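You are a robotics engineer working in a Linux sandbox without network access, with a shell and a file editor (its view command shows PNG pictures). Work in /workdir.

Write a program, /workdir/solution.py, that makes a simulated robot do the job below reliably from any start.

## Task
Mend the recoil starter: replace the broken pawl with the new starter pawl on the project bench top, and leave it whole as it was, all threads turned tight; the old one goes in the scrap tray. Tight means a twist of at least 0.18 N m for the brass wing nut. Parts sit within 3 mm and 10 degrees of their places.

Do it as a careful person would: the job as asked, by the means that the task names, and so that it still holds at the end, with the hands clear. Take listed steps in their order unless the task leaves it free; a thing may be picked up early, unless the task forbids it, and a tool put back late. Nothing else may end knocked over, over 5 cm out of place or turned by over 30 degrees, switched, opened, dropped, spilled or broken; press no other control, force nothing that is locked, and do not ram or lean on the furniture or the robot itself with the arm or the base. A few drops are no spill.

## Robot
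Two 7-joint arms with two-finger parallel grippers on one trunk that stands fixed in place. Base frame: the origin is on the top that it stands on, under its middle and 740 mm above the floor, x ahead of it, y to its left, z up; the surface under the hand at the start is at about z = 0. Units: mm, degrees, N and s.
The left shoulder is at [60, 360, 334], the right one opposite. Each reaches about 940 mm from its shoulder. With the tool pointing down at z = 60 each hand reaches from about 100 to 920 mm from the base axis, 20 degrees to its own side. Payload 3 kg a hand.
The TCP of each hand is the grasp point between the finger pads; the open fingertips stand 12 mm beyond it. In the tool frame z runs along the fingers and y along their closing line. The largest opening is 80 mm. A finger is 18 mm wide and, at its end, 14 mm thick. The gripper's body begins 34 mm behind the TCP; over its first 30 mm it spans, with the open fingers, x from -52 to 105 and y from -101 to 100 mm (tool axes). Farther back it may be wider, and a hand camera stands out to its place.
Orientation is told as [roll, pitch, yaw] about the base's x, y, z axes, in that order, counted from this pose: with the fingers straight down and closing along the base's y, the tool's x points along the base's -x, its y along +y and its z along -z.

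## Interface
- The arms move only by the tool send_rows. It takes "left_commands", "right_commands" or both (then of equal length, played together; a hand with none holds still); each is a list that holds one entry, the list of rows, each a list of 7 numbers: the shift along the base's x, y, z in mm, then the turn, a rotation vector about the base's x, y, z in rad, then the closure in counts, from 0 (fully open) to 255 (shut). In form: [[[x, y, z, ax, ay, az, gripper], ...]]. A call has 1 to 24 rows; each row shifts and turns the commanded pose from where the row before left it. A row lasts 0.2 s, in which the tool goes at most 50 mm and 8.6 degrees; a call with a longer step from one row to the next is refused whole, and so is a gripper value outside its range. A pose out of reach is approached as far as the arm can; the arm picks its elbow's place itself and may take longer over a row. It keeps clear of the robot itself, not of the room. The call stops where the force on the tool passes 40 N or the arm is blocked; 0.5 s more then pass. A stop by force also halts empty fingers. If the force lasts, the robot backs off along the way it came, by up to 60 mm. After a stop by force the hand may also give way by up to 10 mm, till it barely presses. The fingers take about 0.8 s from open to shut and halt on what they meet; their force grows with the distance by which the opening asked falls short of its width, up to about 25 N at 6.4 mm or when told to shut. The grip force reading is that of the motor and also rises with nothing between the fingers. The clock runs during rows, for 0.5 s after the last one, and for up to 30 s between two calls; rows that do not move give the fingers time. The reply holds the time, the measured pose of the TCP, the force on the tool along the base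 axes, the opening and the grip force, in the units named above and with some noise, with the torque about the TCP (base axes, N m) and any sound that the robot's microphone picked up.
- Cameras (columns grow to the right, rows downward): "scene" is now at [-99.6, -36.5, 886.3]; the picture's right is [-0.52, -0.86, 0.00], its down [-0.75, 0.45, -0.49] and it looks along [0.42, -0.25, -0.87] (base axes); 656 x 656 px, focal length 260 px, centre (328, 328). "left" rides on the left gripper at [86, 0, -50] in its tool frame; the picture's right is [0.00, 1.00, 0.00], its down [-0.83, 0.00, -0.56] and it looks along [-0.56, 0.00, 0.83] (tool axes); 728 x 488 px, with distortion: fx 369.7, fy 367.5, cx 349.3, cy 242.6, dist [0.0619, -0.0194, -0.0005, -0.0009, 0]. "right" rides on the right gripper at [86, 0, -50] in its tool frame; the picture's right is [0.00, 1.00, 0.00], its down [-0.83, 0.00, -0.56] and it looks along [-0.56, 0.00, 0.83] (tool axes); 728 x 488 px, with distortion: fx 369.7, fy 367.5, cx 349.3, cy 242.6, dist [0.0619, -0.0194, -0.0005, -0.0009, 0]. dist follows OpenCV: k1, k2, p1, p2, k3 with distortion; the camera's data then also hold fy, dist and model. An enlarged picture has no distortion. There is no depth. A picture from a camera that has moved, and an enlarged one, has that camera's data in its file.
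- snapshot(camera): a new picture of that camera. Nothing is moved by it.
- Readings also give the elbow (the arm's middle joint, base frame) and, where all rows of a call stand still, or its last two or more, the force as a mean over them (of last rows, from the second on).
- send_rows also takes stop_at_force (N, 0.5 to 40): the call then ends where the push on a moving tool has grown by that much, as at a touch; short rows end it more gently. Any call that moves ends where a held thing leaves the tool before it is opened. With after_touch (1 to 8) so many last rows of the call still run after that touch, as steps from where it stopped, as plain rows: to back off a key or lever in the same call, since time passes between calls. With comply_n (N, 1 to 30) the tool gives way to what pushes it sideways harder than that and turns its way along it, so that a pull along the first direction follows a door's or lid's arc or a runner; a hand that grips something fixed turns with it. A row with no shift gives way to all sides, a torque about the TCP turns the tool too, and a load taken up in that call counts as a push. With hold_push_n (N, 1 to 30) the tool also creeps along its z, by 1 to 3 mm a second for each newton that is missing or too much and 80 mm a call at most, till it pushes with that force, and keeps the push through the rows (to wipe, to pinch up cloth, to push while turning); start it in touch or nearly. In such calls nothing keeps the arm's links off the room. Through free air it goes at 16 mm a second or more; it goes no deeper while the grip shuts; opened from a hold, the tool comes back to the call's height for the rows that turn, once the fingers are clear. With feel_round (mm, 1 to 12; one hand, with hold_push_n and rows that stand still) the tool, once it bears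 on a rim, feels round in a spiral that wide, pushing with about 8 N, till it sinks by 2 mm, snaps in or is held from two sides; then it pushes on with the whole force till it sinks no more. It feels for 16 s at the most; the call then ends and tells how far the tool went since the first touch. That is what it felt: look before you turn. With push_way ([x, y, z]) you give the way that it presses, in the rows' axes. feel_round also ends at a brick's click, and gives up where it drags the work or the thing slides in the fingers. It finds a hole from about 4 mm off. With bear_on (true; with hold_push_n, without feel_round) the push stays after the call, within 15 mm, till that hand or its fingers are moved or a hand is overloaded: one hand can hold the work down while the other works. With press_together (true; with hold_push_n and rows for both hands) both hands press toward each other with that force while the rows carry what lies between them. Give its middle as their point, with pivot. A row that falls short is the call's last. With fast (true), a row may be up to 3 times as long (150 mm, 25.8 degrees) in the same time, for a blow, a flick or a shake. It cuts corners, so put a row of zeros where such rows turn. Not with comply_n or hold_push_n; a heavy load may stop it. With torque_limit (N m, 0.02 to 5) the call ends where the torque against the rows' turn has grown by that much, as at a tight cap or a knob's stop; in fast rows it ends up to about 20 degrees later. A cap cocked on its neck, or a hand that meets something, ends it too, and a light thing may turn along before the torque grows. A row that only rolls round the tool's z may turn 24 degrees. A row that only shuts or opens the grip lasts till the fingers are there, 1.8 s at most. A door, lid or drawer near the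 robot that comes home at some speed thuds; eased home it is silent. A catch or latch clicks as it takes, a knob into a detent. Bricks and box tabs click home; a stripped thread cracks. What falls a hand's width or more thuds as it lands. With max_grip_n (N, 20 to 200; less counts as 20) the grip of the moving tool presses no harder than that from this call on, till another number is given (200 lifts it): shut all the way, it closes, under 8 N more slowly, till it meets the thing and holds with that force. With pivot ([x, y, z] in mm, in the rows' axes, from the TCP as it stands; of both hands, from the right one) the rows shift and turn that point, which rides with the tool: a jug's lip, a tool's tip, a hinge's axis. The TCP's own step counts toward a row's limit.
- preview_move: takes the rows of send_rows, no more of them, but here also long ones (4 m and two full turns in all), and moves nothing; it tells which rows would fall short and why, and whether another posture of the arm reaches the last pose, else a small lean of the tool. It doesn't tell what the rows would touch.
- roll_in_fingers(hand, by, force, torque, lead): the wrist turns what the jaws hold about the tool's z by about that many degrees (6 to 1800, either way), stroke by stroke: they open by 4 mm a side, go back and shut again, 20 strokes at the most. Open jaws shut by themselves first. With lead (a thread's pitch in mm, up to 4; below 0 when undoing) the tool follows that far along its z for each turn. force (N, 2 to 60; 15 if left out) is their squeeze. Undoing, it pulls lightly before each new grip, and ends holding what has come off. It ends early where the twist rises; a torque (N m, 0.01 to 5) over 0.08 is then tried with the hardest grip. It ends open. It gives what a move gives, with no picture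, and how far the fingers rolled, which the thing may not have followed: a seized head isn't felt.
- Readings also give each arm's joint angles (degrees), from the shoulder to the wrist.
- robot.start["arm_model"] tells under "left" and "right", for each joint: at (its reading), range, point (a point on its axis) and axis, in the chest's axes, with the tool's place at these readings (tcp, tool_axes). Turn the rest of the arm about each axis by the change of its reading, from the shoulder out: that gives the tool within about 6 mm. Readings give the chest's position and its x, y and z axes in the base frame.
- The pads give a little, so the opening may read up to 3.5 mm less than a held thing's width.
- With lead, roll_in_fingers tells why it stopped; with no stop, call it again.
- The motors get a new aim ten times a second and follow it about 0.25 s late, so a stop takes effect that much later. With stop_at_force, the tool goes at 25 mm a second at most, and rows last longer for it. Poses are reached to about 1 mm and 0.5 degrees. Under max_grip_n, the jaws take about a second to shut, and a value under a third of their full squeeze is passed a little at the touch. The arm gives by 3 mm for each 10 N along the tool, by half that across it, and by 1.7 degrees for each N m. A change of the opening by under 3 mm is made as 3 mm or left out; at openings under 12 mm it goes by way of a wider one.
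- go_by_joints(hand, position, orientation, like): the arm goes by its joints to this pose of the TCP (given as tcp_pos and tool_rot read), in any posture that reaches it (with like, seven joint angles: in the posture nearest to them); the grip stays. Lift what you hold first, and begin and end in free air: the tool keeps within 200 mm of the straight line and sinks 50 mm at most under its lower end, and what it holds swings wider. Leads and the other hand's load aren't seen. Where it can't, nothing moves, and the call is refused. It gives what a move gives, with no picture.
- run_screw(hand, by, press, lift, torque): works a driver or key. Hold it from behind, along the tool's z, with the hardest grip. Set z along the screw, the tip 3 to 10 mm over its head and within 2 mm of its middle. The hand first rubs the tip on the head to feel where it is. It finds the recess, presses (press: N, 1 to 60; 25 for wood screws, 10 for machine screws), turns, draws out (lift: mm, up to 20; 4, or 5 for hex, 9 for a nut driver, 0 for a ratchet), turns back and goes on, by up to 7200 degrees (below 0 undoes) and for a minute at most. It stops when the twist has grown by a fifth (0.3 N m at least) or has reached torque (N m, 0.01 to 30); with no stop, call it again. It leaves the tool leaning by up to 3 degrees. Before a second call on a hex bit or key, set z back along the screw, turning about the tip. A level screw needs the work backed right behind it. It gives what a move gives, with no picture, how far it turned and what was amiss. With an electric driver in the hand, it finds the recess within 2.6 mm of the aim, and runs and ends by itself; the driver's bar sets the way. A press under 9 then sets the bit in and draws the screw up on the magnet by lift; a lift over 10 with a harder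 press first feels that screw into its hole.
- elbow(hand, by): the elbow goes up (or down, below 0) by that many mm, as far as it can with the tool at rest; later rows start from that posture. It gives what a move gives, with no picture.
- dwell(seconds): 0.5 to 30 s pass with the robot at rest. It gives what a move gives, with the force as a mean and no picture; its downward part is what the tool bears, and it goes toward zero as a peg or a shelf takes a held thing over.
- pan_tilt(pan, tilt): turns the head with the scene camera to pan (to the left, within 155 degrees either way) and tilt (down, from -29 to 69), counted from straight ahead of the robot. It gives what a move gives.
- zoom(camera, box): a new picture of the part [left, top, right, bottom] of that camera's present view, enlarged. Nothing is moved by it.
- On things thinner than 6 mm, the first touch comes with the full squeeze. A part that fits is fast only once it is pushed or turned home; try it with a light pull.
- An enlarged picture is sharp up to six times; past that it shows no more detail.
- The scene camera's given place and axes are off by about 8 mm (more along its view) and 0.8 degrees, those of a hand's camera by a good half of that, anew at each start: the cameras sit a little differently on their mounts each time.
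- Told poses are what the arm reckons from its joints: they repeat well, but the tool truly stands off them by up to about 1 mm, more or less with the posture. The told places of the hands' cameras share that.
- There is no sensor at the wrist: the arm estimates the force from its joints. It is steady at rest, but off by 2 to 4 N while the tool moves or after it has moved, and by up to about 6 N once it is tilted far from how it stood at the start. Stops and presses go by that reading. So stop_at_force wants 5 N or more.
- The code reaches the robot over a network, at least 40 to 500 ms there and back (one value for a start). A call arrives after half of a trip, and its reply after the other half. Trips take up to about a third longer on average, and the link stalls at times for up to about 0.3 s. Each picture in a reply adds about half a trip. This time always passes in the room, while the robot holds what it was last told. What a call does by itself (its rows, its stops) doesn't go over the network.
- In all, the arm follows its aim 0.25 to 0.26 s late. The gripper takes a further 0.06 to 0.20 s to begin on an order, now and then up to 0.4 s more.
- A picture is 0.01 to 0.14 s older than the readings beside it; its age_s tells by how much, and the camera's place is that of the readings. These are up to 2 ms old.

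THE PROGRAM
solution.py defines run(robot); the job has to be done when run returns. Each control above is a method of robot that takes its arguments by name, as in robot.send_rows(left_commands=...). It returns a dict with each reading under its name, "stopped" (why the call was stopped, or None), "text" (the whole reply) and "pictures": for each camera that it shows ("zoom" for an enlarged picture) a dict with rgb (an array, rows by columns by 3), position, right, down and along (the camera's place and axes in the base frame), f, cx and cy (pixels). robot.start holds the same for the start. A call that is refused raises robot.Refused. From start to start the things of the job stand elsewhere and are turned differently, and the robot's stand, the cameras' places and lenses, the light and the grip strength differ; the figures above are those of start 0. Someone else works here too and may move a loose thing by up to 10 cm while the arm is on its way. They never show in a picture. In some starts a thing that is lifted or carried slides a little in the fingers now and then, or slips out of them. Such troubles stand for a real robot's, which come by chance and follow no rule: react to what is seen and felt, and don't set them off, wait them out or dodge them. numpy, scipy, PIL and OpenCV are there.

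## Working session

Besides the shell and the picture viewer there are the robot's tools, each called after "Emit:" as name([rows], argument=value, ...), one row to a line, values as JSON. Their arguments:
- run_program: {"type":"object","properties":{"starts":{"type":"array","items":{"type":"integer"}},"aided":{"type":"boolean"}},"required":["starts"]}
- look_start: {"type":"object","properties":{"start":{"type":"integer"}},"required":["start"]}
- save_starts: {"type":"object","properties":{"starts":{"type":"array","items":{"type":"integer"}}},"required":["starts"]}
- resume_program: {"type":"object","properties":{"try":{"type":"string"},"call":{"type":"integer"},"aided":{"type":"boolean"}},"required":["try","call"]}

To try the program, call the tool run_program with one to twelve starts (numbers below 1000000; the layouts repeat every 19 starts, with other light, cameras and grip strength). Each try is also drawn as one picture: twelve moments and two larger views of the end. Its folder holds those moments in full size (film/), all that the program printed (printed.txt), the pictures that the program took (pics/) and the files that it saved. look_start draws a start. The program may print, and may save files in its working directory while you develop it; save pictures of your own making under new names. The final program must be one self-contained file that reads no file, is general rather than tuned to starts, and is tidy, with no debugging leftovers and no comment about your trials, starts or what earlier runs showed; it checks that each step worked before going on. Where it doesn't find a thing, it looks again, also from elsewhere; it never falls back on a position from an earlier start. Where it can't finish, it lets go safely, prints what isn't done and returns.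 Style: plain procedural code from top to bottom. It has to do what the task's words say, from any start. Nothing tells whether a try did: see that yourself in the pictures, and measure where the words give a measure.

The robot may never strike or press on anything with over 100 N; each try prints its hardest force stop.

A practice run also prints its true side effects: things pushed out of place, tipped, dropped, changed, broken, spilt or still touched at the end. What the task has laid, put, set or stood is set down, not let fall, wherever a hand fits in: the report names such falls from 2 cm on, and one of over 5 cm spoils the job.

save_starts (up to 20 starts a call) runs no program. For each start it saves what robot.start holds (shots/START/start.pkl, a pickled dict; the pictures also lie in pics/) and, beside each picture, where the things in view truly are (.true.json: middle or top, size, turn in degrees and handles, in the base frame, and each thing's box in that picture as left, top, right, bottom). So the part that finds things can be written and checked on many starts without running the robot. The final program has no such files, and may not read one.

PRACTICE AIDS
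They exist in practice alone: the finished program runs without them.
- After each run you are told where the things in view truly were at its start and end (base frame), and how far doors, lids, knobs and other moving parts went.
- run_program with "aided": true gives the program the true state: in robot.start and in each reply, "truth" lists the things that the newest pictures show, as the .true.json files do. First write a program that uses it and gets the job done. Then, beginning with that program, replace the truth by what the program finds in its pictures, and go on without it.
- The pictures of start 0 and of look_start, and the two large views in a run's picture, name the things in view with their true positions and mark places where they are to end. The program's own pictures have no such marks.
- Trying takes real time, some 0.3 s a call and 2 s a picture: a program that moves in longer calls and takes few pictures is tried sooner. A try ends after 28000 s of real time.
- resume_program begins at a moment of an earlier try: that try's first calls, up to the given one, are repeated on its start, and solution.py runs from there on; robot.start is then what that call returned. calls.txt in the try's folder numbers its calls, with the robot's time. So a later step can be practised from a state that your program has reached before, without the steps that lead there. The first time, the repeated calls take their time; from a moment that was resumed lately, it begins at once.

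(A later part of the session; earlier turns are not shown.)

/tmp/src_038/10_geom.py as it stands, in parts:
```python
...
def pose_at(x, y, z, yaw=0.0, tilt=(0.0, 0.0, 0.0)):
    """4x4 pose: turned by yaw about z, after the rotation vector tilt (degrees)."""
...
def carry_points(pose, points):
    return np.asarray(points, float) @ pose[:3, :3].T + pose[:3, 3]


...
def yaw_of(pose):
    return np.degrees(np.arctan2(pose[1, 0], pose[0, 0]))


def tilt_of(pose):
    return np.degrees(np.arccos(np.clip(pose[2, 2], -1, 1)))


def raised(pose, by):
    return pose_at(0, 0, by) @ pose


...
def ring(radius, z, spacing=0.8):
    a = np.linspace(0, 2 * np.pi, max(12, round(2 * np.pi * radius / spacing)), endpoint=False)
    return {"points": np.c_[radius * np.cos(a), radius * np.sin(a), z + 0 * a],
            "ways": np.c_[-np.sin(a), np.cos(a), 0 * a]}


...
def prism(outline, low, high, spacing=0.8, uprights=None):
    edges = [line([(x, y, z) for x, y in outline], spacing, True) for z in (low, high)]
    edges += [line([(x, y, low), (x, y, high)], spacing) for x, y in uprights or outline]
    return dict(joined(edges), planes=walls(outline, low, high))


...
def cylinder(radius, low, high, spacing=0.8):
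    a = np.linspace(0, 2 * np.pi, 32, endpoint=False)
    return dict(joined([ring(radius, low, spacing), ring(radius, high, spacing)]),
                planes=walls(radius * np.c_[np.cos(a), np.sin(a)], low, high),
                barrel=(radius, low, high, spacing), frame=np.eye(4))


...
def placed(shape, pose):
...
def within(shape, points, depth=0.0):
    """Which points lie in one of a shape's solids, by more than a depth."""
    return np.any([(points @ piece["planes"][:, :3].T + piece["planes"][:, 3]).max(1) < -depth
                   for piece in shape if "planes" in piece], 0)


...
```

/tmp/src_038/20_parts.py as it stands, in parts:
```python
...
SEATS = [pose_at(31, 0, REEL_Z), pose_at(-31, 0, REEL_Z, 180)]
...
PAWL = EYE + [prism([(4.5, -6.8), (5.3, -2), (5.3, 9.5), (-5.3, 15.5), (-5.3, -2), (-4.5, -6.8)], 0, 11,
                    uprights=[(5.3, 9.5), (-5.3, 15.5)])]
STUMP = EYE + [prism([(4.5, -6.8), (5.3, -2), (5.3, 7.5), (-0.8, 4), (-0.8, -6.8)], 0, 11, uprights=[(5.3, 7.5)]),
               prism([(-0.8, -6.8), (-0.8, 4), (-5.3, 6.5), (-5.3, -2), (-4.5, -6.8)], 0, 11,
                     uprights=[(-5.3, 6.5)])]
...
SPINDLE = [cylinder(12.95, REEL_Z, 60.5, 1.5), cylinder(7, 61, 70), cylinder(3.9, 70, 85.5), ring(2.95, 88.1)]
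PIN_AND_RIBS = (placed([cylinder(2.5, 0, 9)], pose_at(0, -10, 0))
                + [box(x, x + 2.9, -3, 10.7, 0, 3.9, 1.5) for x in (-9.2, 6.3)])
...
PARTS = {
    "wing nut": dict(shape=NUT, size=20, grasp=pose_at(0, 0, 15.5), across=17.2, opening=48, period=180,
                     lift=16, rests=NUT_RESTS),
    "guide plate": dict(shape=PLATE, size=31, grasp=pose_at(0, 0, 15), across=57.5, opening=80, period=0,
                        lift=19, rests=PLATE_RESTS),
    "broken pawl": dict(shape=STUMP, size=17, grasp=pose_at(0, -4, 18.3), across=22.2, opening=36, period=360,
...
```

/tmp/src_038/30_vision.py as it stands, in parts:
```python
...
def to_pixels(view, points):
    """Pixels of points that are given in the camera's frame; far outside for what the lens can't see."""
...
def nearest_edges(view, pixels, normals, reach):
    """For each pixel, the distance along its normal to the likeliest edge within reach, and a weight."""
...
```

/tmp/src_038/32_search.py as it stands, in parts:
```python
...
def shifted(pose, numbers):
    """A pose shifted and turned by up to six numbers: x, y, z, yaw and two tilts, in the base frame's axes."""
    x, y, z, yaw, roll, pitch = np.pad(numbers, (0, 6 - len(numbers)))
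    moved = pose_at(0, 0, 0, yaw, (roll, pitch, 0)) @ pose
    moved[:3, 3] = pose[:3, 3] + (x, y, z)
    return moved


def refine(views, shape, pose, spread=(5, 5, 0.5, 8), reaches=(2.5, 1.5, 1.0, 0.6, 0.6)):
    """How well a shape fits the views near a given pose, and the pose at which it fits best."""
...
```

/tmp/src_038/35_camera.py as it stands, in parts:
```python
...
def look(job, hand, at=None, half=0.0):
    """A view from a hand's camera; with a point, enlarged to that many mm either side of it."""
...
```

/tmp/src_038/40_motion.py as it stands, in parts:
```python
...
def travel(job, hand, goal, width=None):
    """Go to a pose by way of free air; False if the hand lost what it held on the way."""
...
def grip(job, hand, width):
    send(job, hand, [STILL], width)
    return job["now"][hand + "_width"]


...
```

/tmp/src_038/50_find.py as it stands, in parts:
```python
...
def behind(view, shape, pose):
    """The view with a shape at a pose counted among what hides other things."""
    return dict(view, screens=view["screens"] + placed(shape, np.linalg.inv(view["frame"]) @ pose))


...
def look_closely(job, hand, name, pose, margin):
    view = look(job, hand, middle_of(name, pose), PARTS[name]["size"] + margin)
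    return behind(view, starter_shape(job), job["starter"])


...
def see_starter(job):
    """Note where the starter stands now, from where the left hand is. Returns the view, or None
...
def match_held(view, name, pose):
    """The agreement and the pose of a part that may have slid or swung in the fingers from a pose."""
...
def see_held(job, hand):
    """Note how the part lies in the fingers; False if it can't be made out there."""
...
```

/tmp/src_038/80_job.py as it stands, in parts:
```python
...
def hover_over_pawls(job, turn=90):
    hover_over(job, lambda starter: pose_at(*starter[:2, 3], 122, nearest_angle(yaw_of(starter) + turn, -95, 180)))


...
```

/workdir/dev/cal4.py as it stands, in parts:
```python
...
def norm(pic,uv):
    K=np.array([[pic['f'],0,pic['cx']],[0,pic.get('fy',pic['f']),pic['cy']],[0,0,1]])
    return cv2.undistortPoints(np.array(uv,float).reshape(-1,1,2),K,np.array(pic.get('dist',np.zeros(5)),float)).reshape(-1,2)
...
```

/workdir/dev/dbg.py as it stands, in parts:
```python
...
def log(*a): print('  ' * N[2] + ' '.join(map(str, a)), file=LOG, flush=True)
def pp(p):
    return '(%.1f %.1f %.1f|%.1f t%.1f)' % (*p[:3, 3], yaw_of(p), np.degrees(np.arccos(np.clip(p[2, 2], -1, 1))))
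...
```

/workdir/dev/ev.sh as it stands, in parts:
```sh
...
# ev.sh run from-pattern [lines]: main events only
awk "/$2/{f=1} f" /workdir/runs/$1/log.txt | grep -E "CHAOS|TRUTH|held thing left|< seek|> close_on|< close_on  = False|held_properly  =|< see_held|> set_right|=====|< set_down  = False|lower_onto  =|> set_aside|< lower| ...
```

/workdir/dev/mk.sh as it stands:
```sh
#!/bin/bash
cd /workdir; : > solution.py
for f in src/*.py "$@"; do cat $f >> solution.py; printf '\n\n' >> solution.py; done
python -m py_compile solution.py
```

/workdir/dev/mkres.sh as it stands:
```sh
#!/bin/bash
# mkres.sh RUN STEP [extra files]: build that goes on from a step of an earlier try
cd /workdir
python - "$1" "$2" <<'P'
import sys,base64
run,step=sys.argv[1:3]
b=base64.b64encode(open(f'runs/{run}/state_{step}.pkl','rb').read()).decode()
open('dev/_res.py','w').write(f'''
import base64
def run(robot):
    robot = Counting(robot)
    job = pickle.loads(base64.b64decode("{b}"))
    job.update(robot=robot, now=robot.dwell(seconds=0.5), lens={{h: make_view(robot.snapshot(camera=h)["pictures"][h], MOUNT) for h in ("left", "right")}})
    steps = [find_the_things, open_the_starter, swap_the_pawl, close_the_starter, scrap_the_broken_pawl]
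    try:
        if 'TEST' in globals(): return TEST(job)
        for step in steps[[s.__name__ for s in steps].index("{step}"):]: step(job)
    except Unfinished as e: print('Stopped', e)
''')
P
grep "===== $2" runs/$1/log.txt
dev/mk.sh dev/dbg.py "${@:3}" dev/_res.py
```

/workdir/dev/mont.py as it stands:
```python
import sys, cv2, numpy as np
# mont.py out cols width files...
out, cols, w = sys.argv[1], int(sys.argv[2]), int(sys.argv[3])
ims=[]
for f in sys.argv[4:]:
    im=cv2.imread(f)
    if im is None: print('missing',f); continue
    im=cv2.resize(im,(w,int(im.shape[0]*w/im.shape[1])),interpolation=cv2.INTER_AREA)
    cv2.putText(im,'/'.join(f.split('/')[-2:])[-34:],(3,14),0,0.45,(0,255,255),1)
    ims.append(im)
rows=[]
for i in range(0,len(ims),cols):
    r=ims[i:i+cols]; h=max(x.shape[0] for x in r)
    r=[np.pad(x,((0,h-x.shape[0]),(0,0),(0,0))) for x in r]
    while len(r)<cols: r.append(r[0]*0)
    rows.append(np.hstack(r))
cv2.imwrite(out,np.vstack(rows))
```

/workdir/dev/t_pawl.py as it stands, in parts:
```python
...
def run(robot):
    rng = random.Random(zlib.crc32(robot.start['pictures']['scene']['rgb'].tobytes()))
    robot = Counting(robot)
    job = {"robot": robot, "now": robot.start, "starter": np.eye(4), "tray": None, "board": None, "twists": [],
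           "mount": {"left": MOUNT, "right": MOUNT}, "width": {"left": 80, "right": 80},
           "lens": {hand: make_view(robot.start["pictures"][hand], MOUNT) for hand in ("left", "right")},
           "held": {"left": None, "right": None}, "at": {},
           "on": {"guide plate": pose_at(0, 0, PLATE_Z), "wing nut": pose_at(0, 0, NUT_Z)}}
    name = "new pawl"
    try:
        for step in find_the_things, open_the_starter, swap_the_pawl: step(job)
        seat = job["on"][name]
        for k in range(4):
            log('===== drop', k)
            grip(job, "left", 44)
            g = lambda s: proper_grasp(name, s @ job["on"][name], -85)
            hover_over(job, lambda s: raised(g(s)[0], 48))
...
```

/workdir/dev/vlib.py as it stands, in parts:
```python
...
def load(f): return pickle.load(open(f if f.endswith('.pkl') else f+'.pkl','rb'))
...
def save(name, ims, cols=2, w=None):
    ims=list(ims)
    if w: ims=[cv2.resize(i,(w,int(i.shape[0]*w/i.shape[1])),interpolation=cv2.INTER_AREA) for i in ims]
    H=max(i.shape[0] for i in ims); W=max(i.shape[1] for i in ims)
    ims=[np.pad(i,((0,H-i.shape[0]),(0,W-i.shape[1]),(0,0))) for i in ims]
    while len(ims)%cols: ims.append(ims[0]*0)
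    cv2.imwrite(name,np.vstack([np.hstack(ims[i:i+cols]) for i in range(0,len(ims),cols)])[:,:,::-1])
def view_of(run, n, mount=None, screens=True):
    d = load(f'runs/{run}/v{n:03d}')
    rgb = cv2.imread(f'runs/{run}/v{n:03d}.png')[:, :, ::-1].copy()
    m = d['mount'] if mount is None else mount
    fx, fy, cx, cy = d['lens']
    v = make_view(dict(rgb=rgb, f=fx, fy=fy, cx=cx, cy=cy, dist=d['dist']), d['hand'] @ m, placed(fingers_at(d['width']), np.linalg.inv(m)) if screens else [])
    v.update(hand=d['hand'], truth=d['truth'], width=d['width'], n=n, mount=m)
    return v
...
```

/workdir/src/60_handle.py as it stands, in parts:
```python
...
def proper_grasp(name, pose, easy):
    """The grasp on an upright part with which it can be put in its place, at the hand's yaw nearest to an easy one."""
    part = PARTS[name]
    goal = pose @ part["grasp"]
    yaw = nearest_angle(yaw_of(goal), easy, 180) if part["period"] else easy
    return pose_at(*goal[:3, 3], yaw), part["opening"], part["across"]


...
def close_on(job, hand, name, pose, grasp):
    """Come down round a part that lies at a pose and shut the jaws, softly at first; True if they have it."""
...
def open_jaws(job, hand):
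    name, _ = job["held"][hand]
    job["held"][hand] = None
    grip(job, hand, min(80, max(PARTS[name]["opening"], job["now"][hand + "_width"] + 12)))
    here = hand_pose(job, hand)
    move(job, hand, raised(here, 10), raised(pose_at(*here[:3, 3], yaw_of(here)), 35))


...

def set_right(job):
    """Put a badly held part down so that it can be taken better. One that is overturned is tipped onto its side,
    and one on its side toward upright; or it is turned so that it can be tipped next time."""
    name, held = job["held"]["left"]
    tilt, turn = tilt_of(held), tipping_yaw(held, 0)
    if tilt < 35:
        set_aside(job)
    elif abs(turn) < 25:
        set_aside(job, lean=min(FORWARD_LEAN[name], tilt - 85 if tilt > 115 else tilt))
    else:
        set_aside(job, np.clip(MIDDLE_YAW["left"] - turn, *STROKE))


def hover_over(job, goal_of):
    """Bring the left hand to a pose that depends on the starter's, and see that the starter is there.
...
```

```bash
cd /workdir && grep -n "look v" runs/040_start18/log.txt | sed -n 44,62p | sed -E 's/: +/ /' | tr '\n' ';'; grep -n -A1 "> see_held" runs/040_start{18,8,5,3,12}/log.txt | grep look | awk '{print $1,$3}' | sed 's/runs.//; s/.log.txt-[0-9]*-//' | awk '{c[$1]++; if(c[$1]<=2) printf "%s %s; ",$1,$2}'; python - <<'E'
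import cv2
im=cv2.imread('/workdir/runs/040_start14/v040.png')[210:450,180:570]
cv2.imwrite('/tmp/o.png',cv2.resize(im,None,fx=3.6,fy=3.6,interpolation=cv2.INTER_CUBIC))
E
```

```text
537 look v44 left (303.2 -327.5 83.7|-19.2 t0.1);554 look v45 left (303.4 -328.2 100.4|-16.9 t0.3);562 look v46 left (279.8 -312.7 121.8|-122.7 t0.2);568 look v47 left (279.8 -312.7 121.8|-122.7 t0.2);576 look v48 left (279.7 -312.7 121.7|-122.7 t0.2);582 look v49 left (279.7 -312.7 121.7|-122.7 t0.2);591 look v50 left (303.5 -328.7 112.2|-20.0 t0.1);623 look v51 left (258.2 -281.9 190.4|-64.9 t0.1);624 look v52 left (258.2 -281.9 190.4|-64.9 t0.1);626 look v53 left (258.2 -281.9 190.4|-64.9 t0.1);628 look v54 left (258.2 -281.9 190.4|-64.9 t0.1);630 look v55 left (258.2 -281.9 190.4|-64.9 t0.1);632 look v56 left (258.2 -281.9 190.4|-64.9 t0.1);634 look v57 left (258.2 -281.9 190.4|-64.9 t0.1);636 look v58 left (258.2 -281.9 190.4|-64.9 t0.1);640 look v59 left (285.3 -301.3 190.5|174.8 t0.1);641 look v60 left (285.3 -301.3 190.5|174.8 t0.1);644 look v61 left (285.3 -301.3 190.5|174.8 t0.1);647 look v62 left (285.3 -301.3 190.5|174.8 t0.1);040_start18 v40; 040_start18 v42; 040_start8 v37; 040_start8 v39; 040_start5 v43; 040_start5 v45; 040_start3 v38; 040_start3 v40; 040_start12 v37; 040_start12 v40; 
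```

View /tmp/o.png

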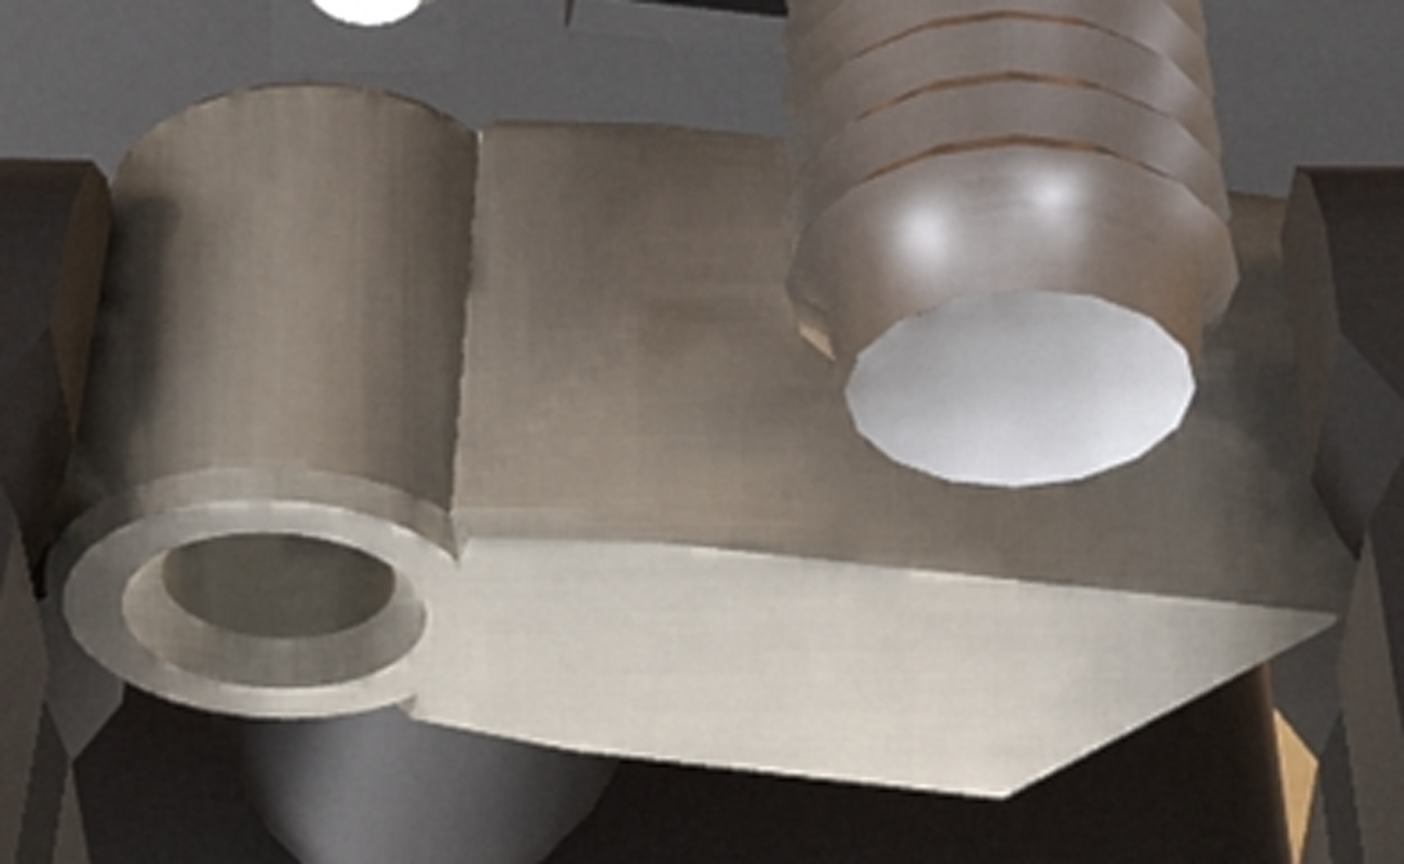

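```bash
cd /workdir && cat > dev/t_model.py <<'E'
def TEST(job):
    hover_over_pawls(job)
    view = behind(look(job, "left", carry_points(job["starter"], [0, 0, 55]), 36), SPINDLE, job["starter"])
    leads = [refine([view], STUMP, job["starter"] @ seat, (0.5, 0.5, 0.3, 2))[0]
             - refine([view], PAWL, job["starter"] @ seat, (0.5, 0.5, 0.3, 2))[0] for seat in SEATS]
    seat = SEATS[np.argmin(leads)]
    job["on"].update({"broken pawl": SEATS[np.argmax(leads)], "sound pawl": seat})
    grip(job, "left", 80)
    for yaw in range(0, -201, -33):
        p = job["starter"] @ seat
        travel(job, "left", pose_at(*p[:2, 3], 104, yaw) @ pose_at(20, 0, 0))
        see_starter(job)
        look_closely(job, "left", "sound pawl", job["starter"] @ seat, 4)
    for easy in (-20, -190):
        g = proper_grasp("sound pawl", job["starter"] @ seat, easy)
        grip(job, "left", 44)
        hover_over(job, lambda s: raised(g[0], 41))
        g = proper_grasp("sound pawl", job["starter"] @ seat, easy)
        close_on(job, "left", "sound pawl", job["starter"] @ seat, g)
        log('EXPECT', pp(job["held"]["left"][1]))
        see_held(job, "left")
        open_jaws(job, "left")
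E
dev/mkres.sh 040_start14 swap_the_pawl dev/t_model.py; grep "===== swap" runs/040_start{18,8}/log.txt
```

```text
===== swap_the_pawl after call 127
runs/040_start18/log.txt:===== swap_the_pawl after call 139
runs/040_start8/log.txt:===== swap_the_pawl after call 122
```

Emit:
resume_program(try="040_start14", call=127, aided=true)

```text
start 14: the program ran to its end; ended at 390 s after 51 calls; force stops 0; side effects: none; picture: runs/041_start14/film.png
truly, at the start (base frame, mm): recoil starter middle [328.0, -277.0, 44.0], turned -2.0 degrees; starter pawl middle [275.0, -275.0, 55.0], turned 178.0 degrees; guide plate middle [306.0, -276.0, 68.0], turned -2.0 degrees; starter pawl middle [174.0, -99.0, 18.0], turned -42.0 degrees; brass wing nut middle [306.0, -276.0, 83.0], turned -2.0 degrees; broken pawl middle [337.0, -281.0, 55.0], turned -2.0 degrees; scrap tray inside top [500.0, -437.0, 4.0], turned -41.0 degrees; leaflet middle [641.0, -154.0, 133.0], turned -31.0 degrees; scrap tray middle [500.0, -437.0, 15.0], turned -41.0 degrees
truly, at the end (base frame, mm): recoil starter middle [328.0, -277.0, 44.0], turned -2.0 degrees; starter pawl middle [275.0, -275.0, 55.0], turned 177.0 degrees; guide plate middle [240.0, -10.0, 6.0], turned -3.0 degrees; starter pawl middle [174.0, -99.0, 18.0], turned -42.0 degrees; brass wing nut middle [280.0, -81.0, 9.0], turned 94.0 degrees; broken pawl middle [337.0, -281.0, 55.0], turned -2.0 degrees; scrap tray inside top [500.0, -437.0, 4.0], turned -41.0 degrees; parts board middle [170.0, -104.0, 6.0], turned -42.0 degrees; scrap tray middle [500.0, -437.0, 15.0], turned -41.0 degrees; leaflet middle [641.0, -154.0, 133.0], turned -31.0 degrees
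```

```bash
cd /workdir && dev/mkres.sh 040_start18 swap_the_pawl dev/t_model.py
```

```text
===== swap_the_pawl after call 139
```

Emit:
resume_program(try="040_start18", call=139, aided=true)

```text
start 18: the program ran to its end; ended at 387 s after 50 calls; force stops 0; side effects: none; picture: runs/042_start18/film.png
truly, at the start (base frame, mm): recoil starter middle [285.0, -326.0, 44.0], turned -34.0 degrees; guide plate middle [267.0, -314.0, 68.0], turned -34.0 degrees; scrap tray inside top [476.0, -466.0, 4.0], turned -39.0 degrees; leaflet middle [668.0, -167.0, 133.0], turned -56.0 degrees; scrap tray middle [476.0, -466.0, 15.0], turned -39.0 degrees
truly, at the end (base frame, mm): recoil starter middle [298.0, -325.0, 44.0], turned -32.0 degrees; starter pawl middle [253.0, -296.0, 55.0], turned 148.0 degrees; guide plate middle [220.0, -39.0, 6.0], turned -32.0 degrees; starter pawl middle [146.0, -119.0, 18.0], turned -53.0 degrees; brass wing nut middle [279.0, -100.0, 9.0], turned -86.0 degrees; broken pawl middle [304.0, -333.0, 55.0], turned -33.0 degrees; scrap tray inside top [476.0, -466.0, 4.0], turned -39.0 degrees; parts board middle [142.0, -122.0, 6.0], turned -53.0 degrees; scrap tray middle [476.0, -466.0, 15.0], turned -39.0 degrees; leaflet middle [668.0, -167.0, 133.0], turned -56.0 degrees
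```

```bash
cd /workdir && for r in 041_start14 042_start18; do grep -E "look v|< see_starter|EXPECT|< see_held|match_held" runs/$r/log.txt | sed -E 's/^ +//' | awk '/look/{printf "%s ",$2; next} {print}' | cut -c1-150; done; python dev/mont.py /tmp/o.png 4 364 runs/041_start14/v0{04,06,08,10,12,14,16,18}.png runs/042_start18/v0{04,06,08,10,12,14,16,18}.png
```

```text
v1 < see_starter  = v1 (305.6 -276.3 0.2|-2.4 t0.0)
v2 v3 < see_starter  = v3 (305.9 -276.1 -0.3|-2.4 t0.0)
v4 v5 < see_starter  = v5 (305.8 -276.1 -0.2|-2.6 t0.0)
v6 v7 < see_starter  = v7 (305.7 -275.9 -0.2|-2.6 t0.0)
v8 v9 < see_starter  = v9 (305.7 -276.1 0.0|-2.4 t0.0)
v10 v11 < see_starter  = v11 (305.8 -276.4 -0.2|-2.6 t0.0)
v12 v13 < see_starter  = v13 (305.6 -276.2 0.1|-2.5 t0.0)
v14 v15 < see_starter  = v15 (305.2 -276.0 -0.3|-2.6 t0.0)
v16 v17 < see_starter  = v17 (306.0 -276.0 -0.1|-2.5 t0.0)
EXPECT (-2.3 0.6 -14.1|168.1 t0.1)
v18 < match_held v18 sound pawl (275.0 -274.7 48.9|177.5 t0.0) = [0.62 (274.4 -275.2 49.2|178.3 t6.7)] 
< see_held  = True (-3.0 0.2 -13.8|168.9 t6.6)
v19 < see_starter  = v19 (305.6 -275.9 -0.2|-2.3 t0.0)
EXPECT (1.6 -0.4 -16.2|-11.5 t0.3)
v20 < match_held v20 sound pawl (274.6 -274.7 48.8|177.7 t0.0) = [0.54 (274.6 -275.0 48.8|176.8 t1.7)] 
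< see_held  = False 
v1 < see_starter  = v1 (279.7 -313.2 0.1|-32.5 t0.0)
v2 v3 < see_starter  = v3 (280.2 -312.4 -0.1|-32.3 t0.0)
v4 v5 < see_starter  = v5 (280.3 -312.9 -0.1|-32.4 t0.0)
v6 v7 < see_starter  = v7 (279.9 -312.8 -0.1|-32.5 t0.0)
v8 v9 < see_starter  = v9 (279.6 -312.9 0.4|-32.5 t0.0)
v10 v11 < see_starter  = v11 (279.6 -313.0 -0.1|-32.5 t0.0)
v12 v13 < see_starter  = v13 (279.3 -312.6 -0.2|-32.5 t0.0)
v14 v15 < see_starter  = v15 (279.4 -312.8 -0.3|-32.5 t0.0)
v16 v17 < see_starter  = v17 (280.3 -312.6 0.1|-32.3 t0.0)
EXPECT (-2.2 0.7 -14.2|168.4 t0.2)
v18 < match_held v18 sound pawl (254.1 -296.0 49.1|147.7 t0.0) = [0.55 (253.5 -296.6 49.0|146.7 t0.6)] 
< see_held  = True (-2.5 -0.0 -14.3|167.4 t0.8)
v19 < see_starter  = v19 (279.6 -312.7 -0.0|-32.5 t0.0)
EXPECT (2.0 0.0 -14.0|-11.6 t0.1)
v20 < match_held v20 sound pawl (253.4 -296.1 49.0|147.5 t0.0) = [0.46 (253.6 -295.8 49.0|147.1 t0.8)] 
< see_held  = False 
```

View /tmp/o.png

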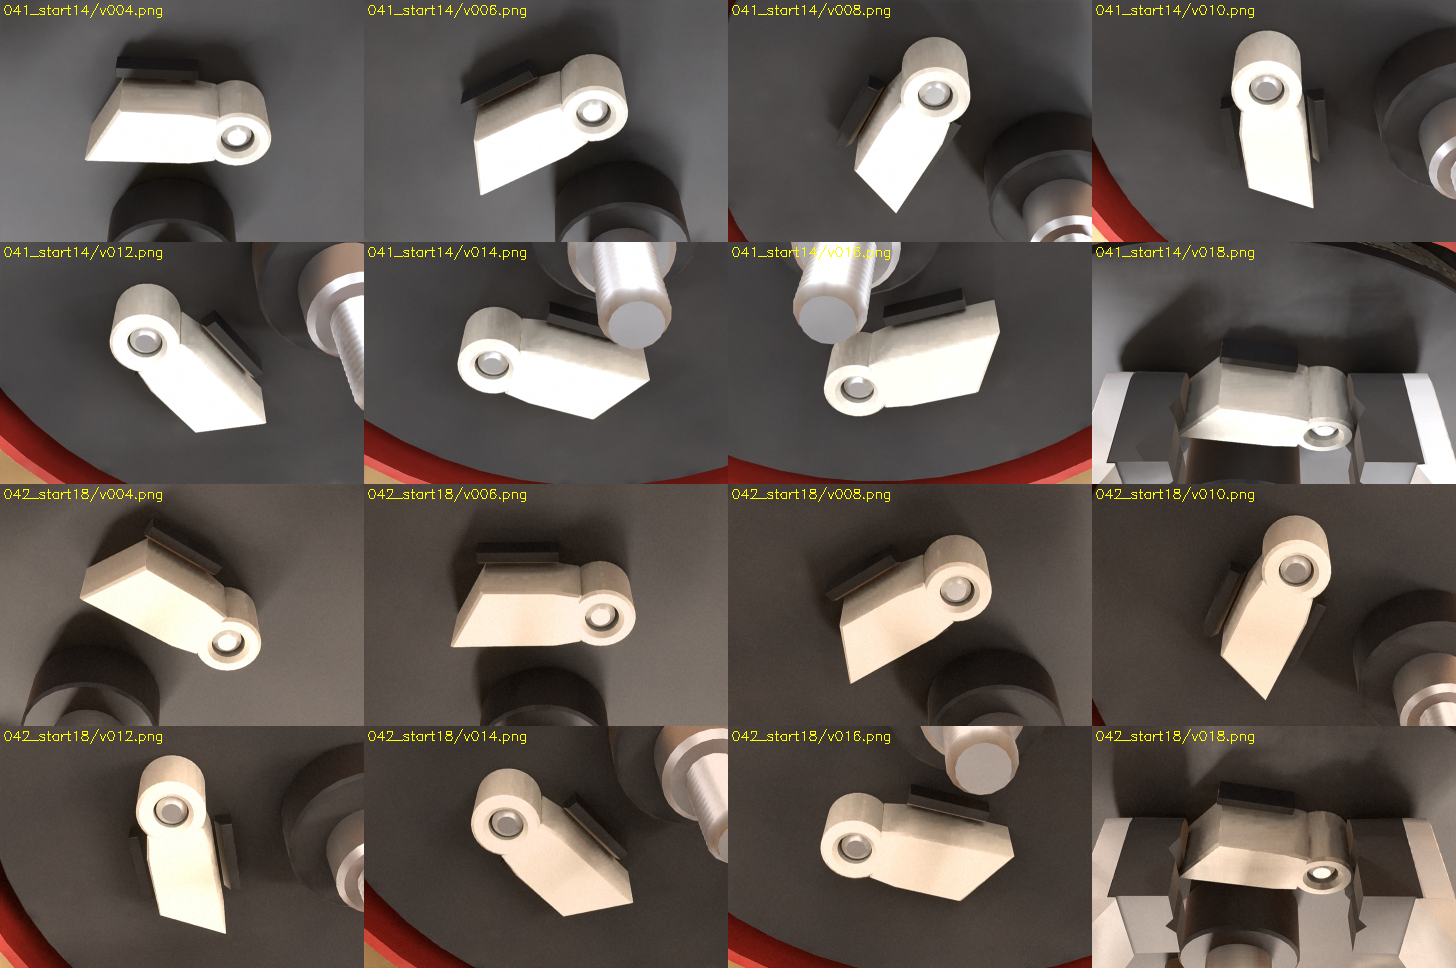

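```bash
cd /workdir && cat > /tmp/t2.py <<'E'
exec(open('dev/vlib.py').read())
V=[];P=[]
for r in ('041_start14','042_start18'):
    for n in range(4,17,2):
        d=load(f'runs/{r}/v{n:03d}'); v=behind(view_of(r,n),SPINDLE+[p for s in SEATS for p in placed(PIN_AND_RIBS[1:],s)],d['job']['starter'])
        V.append(v); P.append(d['job']['starter']@d['job']['on']['sound pawl'])
names='ze re rh ey  za ax1 ay1 ax2 ay2 ax3 ay3 ax4 ay4 ax5 ay5 ax6 ay6 zb rb off'.split()
p0=np.array([11,4.95,3.7,-10, 11, 4.2,-6.6, 5.0,-2, 5.0,9.3, -5.0,15, -5.0,-2, -4.2,-6.6, 0.5,5.5,0.3])
def model(p):
    ze,re,rh,ey,za=p[:5]; C=p[5:17].reshape(6,2); zb,rb,off=p[17:]
    out=[]
    a=np.radians(np.linspace(150,390,40))
    out.append((np.c_[re*np.cos(a),ey+re*np.sin(a),ze+0*a],np.c_[-np.sin(a),np.cos(a),0*a],'top'))
    a=np.radians(np.linspace(0,360,36,endpoint=False))
    out.append((np.c_[rh*np.cos(a),ey+rh*np.sin(a),ze+0*a],np.c_[-np.sin(a),np.cos(a),0*a],'top'))
    for i in range(5):
        A,B=C[i],C[i+1]; k=[6,14,14,20,6][i]; t=(np.arange(k)+.5)/k; w=(B-A)/np.linalg.norm(B-A)
        q=A+np.outer(t,B-A); W=np.tile([*w,0],(k,1))
        out.append((np.c_[q,za+0*t],W,'top'))
        out.append((np.c_[q+off*np.array([w[1],-w[0]]),zb+0*t],W,np.tile([w[1],-w[0],0],(k,1))))
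    a=np.radians(np.linspace(150,390,40))
    out.append((np.c_[rb*np.cos(a),ey+rb*np.sin(a),zb+0*a],np.c_[-np.sin(a),np.cos(a),0*a],np.c_[np.cos(a),np.sin(a),0*a]))
    return out
x=np.r_[p0,np.zeros(3*len(V))]; x0=x.copy()
sp=np.r_[np.full(len(p0),1.0),np.tile([.3,.3,.5],len(V))]
for k in (6,8,14,16): sp[k]=.05
def proj(x,i):
    M=model(x[:len(p0)]); s=x[len(p0)+3*i:][:3]; T=shifted(P[i],[s[0],s[1],0,s[2]])
    pts=np.vstack([m[0] for m in M]); W=np.vstack([m[1] for m in M]); C=np.linalg.inv(V[i]['frame'])@T
    eye=np.linalg.inv(C)[:3,3]
    vis=np.concatenate([np.ones(len(m[0]),bool) if isinstance(m[2],str) else ((eye-m[0])*m[2]).sum(1)>25 for m in M])
    px=to_pixels(V[i],carry_points(C,pts)); al=to_pixels(V[i],carry_points(C,pts+.1*W))-px
    return px,np.c_[-al[:,1],al[:,0]]/np.linalg.norm(al,axis=1)[:,None],vis,carry_points(C,pts)
for reach in (5,4,3,3,2,2):
    marks=[]
    for i,v in enumerate(V):
        px,nm,vis,pc=proj(x,i); off,w=nearest_edges(v,px,nm,reach)
        for t in np.linspace(.75,.995,40): vis&=~within(v['screens'],pc*t)
        marks.append((px+off[:,None]*nm,nm,w*vis))
    def miss(x): return np.concatenate([((proj(x,i)[0]-m[0])*m[1]).sum(1) for i,m in enumerate(marks)])
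    w=np.concatenate([m[2] for m in marks]); r=miss(x); J=np.stack([(miss(x+e)-r)*1e3 for e in np.eye(len(x))*1e-3],1)
    c=np.zeros(len(x))
    for _ in range(8):
        t=w/(1+((r+J@c)/(.4*reach))**2)**2
        c=np.linalg.solve(J.T@(t[:,None]*J)+np.diag(sp**-2.),-J.T@(t*r)-(x-x0)/sp**2)
    x=x+c
print({n:round(v,2) for n,v in zip(names,x)}); print(x[len(p0):].reshape(-1,3).T)
ims=[]
for i in (0,3,8,13):
    im=cv2.resize(V[i]['rgb'],None,fx=1.5,fy=1.5); px,_,vis,_=proj(x,i)
    for u,v in px[vis]: cv2.circle(im,(int((u*1.5+.25)*16),int((v*1.5+.25)*16)),14,(0,200,0),-1,cv2.LINE_AA,4)
    ims.append(im[70:670,200:920])
save('/tmp/o.png',ims,2)
E
python /tmp/t2.py
```

```text
{'ze': np.float64(11.17), 're': np.float64(5.09), 'rh': np.float64(3.64), 'ey': np.float64(-10.11), 'za': np.float64(11.18), 'ax1': np.float64(4.26), 'ay1': np.float64(-6.6), 'ax2': np.float64(5.1), 'ay2': np.float64(-2.0), 'ax3': np.float64(5.22), 'ay3': np.float64(9.43), 'ax4': np.float64(-5.34), 'ay4': np.float64(15.34), 'ax5': np.float64(-5.14), 'ay5': np.float64(-2.01), 'ax6': np.float64(-4.27), 'ay6': np.float64(-6.6), 'zb': np.float64(0.64), 'rb': np.float64(5.6), 'off': np.float64(0.37)}
[[ 0.23  0.11  0.23  0.28  0.28  0.17  0.25  0.1   0.16  0.08  0.26  0.18  0.05  0.06]
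 [ 0.13 -0.07 -0.09 -0.03 -0.07 -0.08 -0.06  0.06  0.07  0.03 -0.12 -0.05 -0.07 -0.07]
 [-0.17 -0.09 -0.09 -0.14  0.   -0.1   0.06 -0.14 -0.16 -0.09 -0.04  0.03 -0.04 -0.12]]
```

View /tmp/o.png

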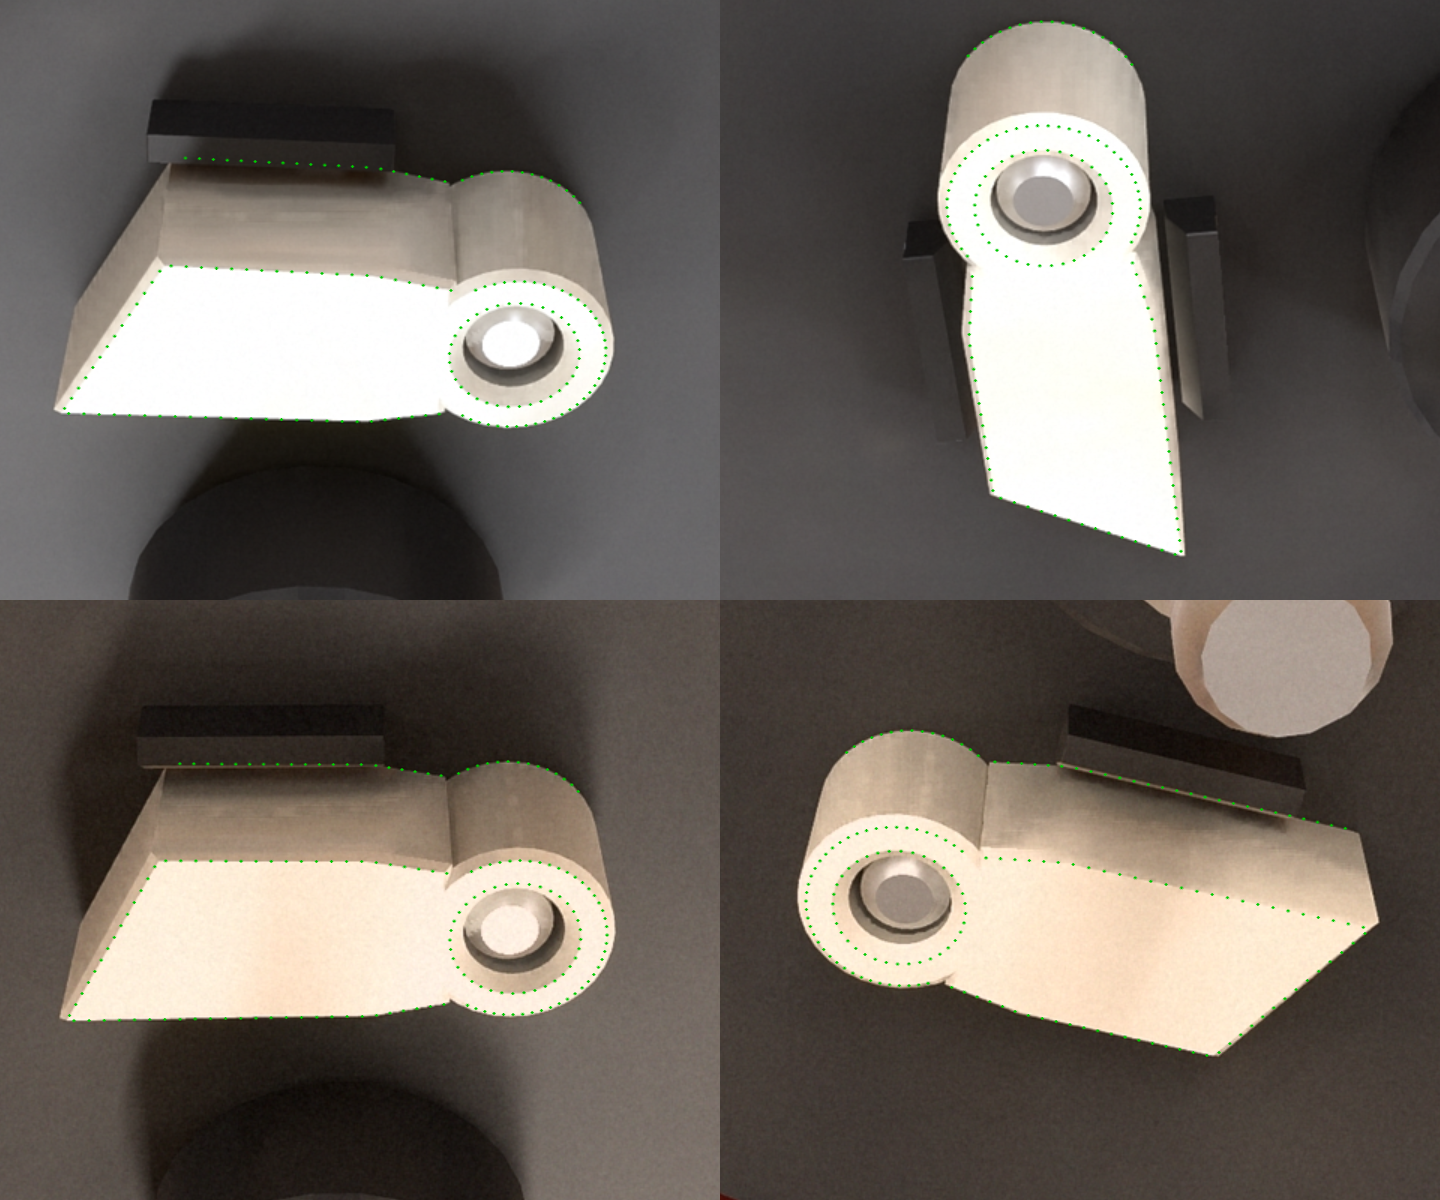

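```bash
cd /workdir && cat > dev/_t.py <<'E'
def run(robot):
    def show(r): print(r['clock'], r['left_tcp_pos'], r['left_tool_rot'], r['left_contact_force'], r['left_width'], [ (t['centre'],t['yaw'],t['tilt']) for t in r.get('truth') or [] if t['name']=='starter pawl'], r['stopped'], [l for l in r['text'].split('\n') if 'feel' in l or 'felt' in l or 'sank' in l])
    show(robot.start)
    r = robot.send_rows(left_commands=[[[0,0,0,0,0,0,255]]*2], hold_push_n=6, feel_round=2); show(r)
    print(r['text'][:500])
    r = robot.snapshot(camera='left'); show(r)
E
cp dev/_t.py solution.py; grep -n "^ *16[0-4]" runs/040_start14/calls.txt | cut -c1-120
```

```text
160:160 373.4 s send_rows
161:161 375.8 s send_rows
162:162 377.4 s send_rows
163:163 379.0 s send_rows
164:164 380.1 s send_rows
```

Emit:
resume_program(try="040_start14", call=163, aided=true)

```text
start 14: the program crashed; ended at 382 s after 2 calls; force stops 0; side effects: starter pawl1 is still touched; picture: runs/043_start14/film.png
truly, at the start (base frame, mm): recoil starter middle [328.0, -277.0, 44.0], turned -2.0 degrees; starter pawl middle [275.0, -275.0, 55.0], turned 178.0 degrees; guide plate middle [306.0, -276.0, 68.0], turned -2.0 degrees; starter pawl middle [174.0, -99.0, 18.0], turned -42.0 degrees; brass wing nut middle [306.0, -276.0, 83.0], turned -2.0 degrees; broken pawl middle [337.0, -281.0, 55.0], turned -2.0 degrees; scrap tray inside top [500.0, -437.0, 4.0], turned -41.0 degrees; leaflet middle [641.0, -154.0, 133.0], turned -31.0 degrees; scrap tray middle [500.0, -437.0, 15.0], turned -41.0 degrees
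truly, at the end (base frame, mm): recoil starter middle [328.0, -277.0, 44.0], turned -2.0 degrees; starter pawl middle [275.0, -274.0, 55.0], turned 178.0 degrees; guide plate middle [240.0, -10.0, 6.0], turned -3.0 degrees; starter pawl middle [337.0, -278.0, 55.0], turned -4.0 degrees; brass wing nut middle [280.0, -81.0, 9.0], turned 94.0 degrees; broken pawl middle [280.0, 60.0, 6.0], turned -88.0 degrees; scrap tray inside top [500.0, -437.0, 4.0], turned -41.0 degrees; scrap tray middle [500.0, -437.0, 15.0], turned -41.0 degrees; parts board middle [170.0, -104.0, 6.0], turned -42.0 degrees; leaflet middle [641.0, -154.0, 133.0], turned -31.0 degrees
378.8 [335.3, -277.6, 71.6] [0.2, -0.1, 7.7] [0.7, -0.4, 1.6] 30.7 [([275.0, -274.0, 55.0], 178.0, 0), ([337.0, -278.0, 63.0], -4.0, 0)] stopped in row 3 (left hand): the force on the tool changed by as much as was asked; the commanded pose now lies on the row's line, as far along as the tool got []
381.7 [335.3, -277.3, 63.2] [0.0, -0.1, 7.7] [1.4, -0.6, 2.0] 30.7 [([275.0, -274.0, 55.0], 178.0, 0), ([337.0, -278.0, 55.0], -4.0, 0)] stopped in row 2 (left hand): it sank and bears again, or is held from two sides; the commanded pose is now the measured one ['stopped in row 2 (left hand): it sank and bears again, or is held from two sides; the commanded pose is now the measured one']
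clock: 381.7
left_tcp_pos: [335.3, -277.3, 63.2]
left_tool_rot: [0.0, -0.1, 7.7]
left_contact_force: [1.4, -0.6, 2.0]
left_mean force: [1.46, 0.83, 5.07]
left_torque: [-0.08, 0.16, 0.21]
left_width: 30.7
left_grasp_force: 28.1
left_joint angles: [87.9, 49.6, -25.4, 90.2, 26.7, 46.3, 59.3]
left_elbow: [106.1, 72.0, 482.0]
right_tcp_pos: [338.9, -764.9, 352.0]
right_tool_rot: [0.0, 0.1, 14.0]
right_contact_force: [-0.9, -0.3, 0.6]
right_mean force: [-0.94, -0.25, 0.59]
right_torque: [0.18, -0.29, 
Traceback (most recent call last):
  File "solution.py", line 6, in run
    r = robot.snapshot(camera='left'); show(r)
                                       ~~~~^^^
  File "solution.py", line 2, in show
    def show(r): print(r['clock'], r['left_tcp_pos'], r['left_tool_rot'], r['left_contact_force'], r['left_width'], [ (t['centre'],t['yaw'],t['tilt']) for t in r.get('truth') or [] if t['name']=='starter pawl'], r['stopped'], [l for l in r['text'].split('\n') if 'feel' in l or 'felt' in l or 'sank' in l])
                       ~^^^^^^^^^
KeyError: 'clock'
```

```bash
cd /workdir && cat > /tmp/t3.py <<'E'
exec(open('dev/vlib.py').read())
import re,sys
cases=[]
for f in sorted(glob.glob('runs/03[578]_start*/log.txt')+glob.glob('runs/040_start*/log.txt')):
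    t=open(f).read(); i=t.find('> put_on new pawl')
    if i<0: continue
    t=t[i:]; t=t[:t.find('< lower left 6')]
    if 'CHAOS' in t or 'held thing left' in t or 'set_right' in t: continue
    sp=re.findall(r'> see_part left new pawl\s+look v(\d+)',t); h=re.findall(r'> see_held left\s+look v(\d+)',t)
    g=re.findall(r'< lower left (\S+) = (\S+)',t)
    if len(h)==2 and len(g)==1: cases.append((f.split('/')[1],int(sp[-1]),int(h[0]),int(h[1]),float(g[0][0])+float(g[0][1])))
def E(c): return placed(c,pose_at(0,-10,0))
arm=[(4.25,-6.6),(5.05,-2),(5.05,9.4),(-5.1,15.3),(-5.05,-2),(-4.25,-6.6)]
A=[prism(arm,0,11,uprights=[(5.5,9.6),(-5.5,16)])]
A0=[prism(arm,0,11,uprights=[arm[2],arm[3]])]
models={'old':PAWL,
 'a':E([cylinder(5.5,.5,10.5),ring(5,11),ring(3.6,11)])+A,
 'b':E([cylinder(5,0,11),ring(3.6,11)])+A0,
 'c':E([cylinder(5.5,.5,10.5),ring(3.6,11)])+A}
data=[]
for r,a,b,c,z in cases:
    D=[load(f'runs/{r}/v{n:03d}') for n in (a,b,c)]
    V=[view_of(r,n) for n in (a,b,c)]
    V[2]=behind(V[2],SPINDLE,D[2]['job']['starter'])
    data.append((r,V,D,z))
print(len(data))
for k,M in models.items():
  for tail in ((),(0.35,0.35)):
    PARTS['new pawl']['shape']=M
    LOOSELY=((3,3,2,8,6,6),(2.5,1.5,1.5,1,.6,.6)+tail)
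    R=[]
    for r,V,D,z in data:
        s0,p0=refine([V[0]],M,D[0]['job']['at']['new pawl'])
        row=[s0,p0[2,3]-12]
        held=D[1]['job']['held']['left'][1]
        for v in V[1:]:
            s,p=match_held(v,'new pawl',v['hand']@held); held=np.linalg.inv(v['hand'])@p
            e=carry_points(held,[0,-10,5]); row+=[s,e[2]-(17-z),e[0],e[1],yaw_of(held),tilt_of(held)]
        R.append(row+[row[10]-row[4]])
    R=np.array(R); print(k,tail,'\n mean',R.mean(0),'\n std ',R.std(0),' min s',R[:,[0,2,8]].min(0),flush=True)
E
python /tmp/t3.py
```

```text
22
old () 
 mean [  0.83   0.36   0.78  -0.52   0.76  -9.91 -11.74   1.14   0.69  -0.76   1.04  -9.9  -11.45   0.98   0.28] 
 std  [0.05 0.47 0.07 0.38 0.54 0.1  0.97 0.36 0.08 0.46 0.7  0.1  1.48 0.33 0.54]  min s [0.75 0.6  0.55]
old (0.35, 0.35) 
 mean [  0.83   0.36   0.78  -0.34   0.5   -9.9  -12.04   1.2    0.71  -0.61   0.85  -9.89 -11.91   1.05   0.36] 
 std  [0.05 0.47 0.07 0.49 0.86 0.14 1.66 0.63 0.08 0.6  0.82 0.12 2.43 0.69 0.83]  min s [0.75 0.59 0.56]
a () 
 mean [  0.81   0.6    0.68   0.32  -0.66 -10.01 -11.84   0.4    0.67   0.33  -0.78  -9.99 -12.15   0.64  -0.12] 
 std  [0.03 0.4  0.03 0.38 0.6  0.09 0.67 0.21 0.03 0.42 0.65 0.1  1.22 0.33 0.46]  min s [0.74 0.6  0.61]
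a (0.35, 0.35) 
 mean [  0.81   0.6    0.68   0.29  -0.64 -10.01 -11.76   0.4    0.67   0.32  -0.77 -10.   -12.14   0.6   -0.14] 
 std  [0.03 0.4  0.03 0.37 0.62 0.1  0.69 0.19 0.03 0.42 0.67 0.1  1.23 0.37 0.45]  min s [0.74 0.6  0.62]
b () 
 mean [  0.64   0.71   0.79   0.42  -0.85 -10.04 -12.48   0.54   0.76   0.41  -0.94 -10.02 -12.65   0.61  -0.09] 
 std  [0.05 0.45 0.04 0.4  0.55 0.09 0.91 0.41 0.04 0.47 0.74 0.1  1.26 0.34 0.48]  min s [0.52 0.71 0.69]
b (0.35, 0.35) 
 mean [  0.64   0.71   0.78   0.43  -0.88 -10.02 -12.42   0.57   0.76   0.39  -0.91 -10.   -12.39   0.54  -0.03] 
 std  [0.05 0.45 0.04 0.45 0.62 0.09 1.13 0.55 0.04 0.42 0.73 0.1  1.32 0.36 0.45]  min s [0.52 0.69 0.69]
c () 
 mean [  0.84   0.56   0.69   0.34  -0.67 -10.   -11.88   0.44   0.68   0.37  -0.82 -10.   -12.29   0.72  -0.15] 
 std  [0.03 0.4  0.05 0.39 0.58 0.09 0.65 0.22 0.03 0.41 0.64 0.1  1.09 0.28 0.44]  min s [0.78 0.57 0.62]
c (0.35, 0.35) 
 mean [  0.84   0.56   0.69   0.32  -0.66 -10.   -11.87   0.39   0.68   0.35  -0.81 -10.   -12.2    0.65  -0.15] 
 std  [0.03 0.4  0.04 0.39 0.59 0.09 0.69 0.24 0.03 0.41 0.64 0.11 1.22 0.36 0.46]  min s [0.78 0.58 0.62]
```

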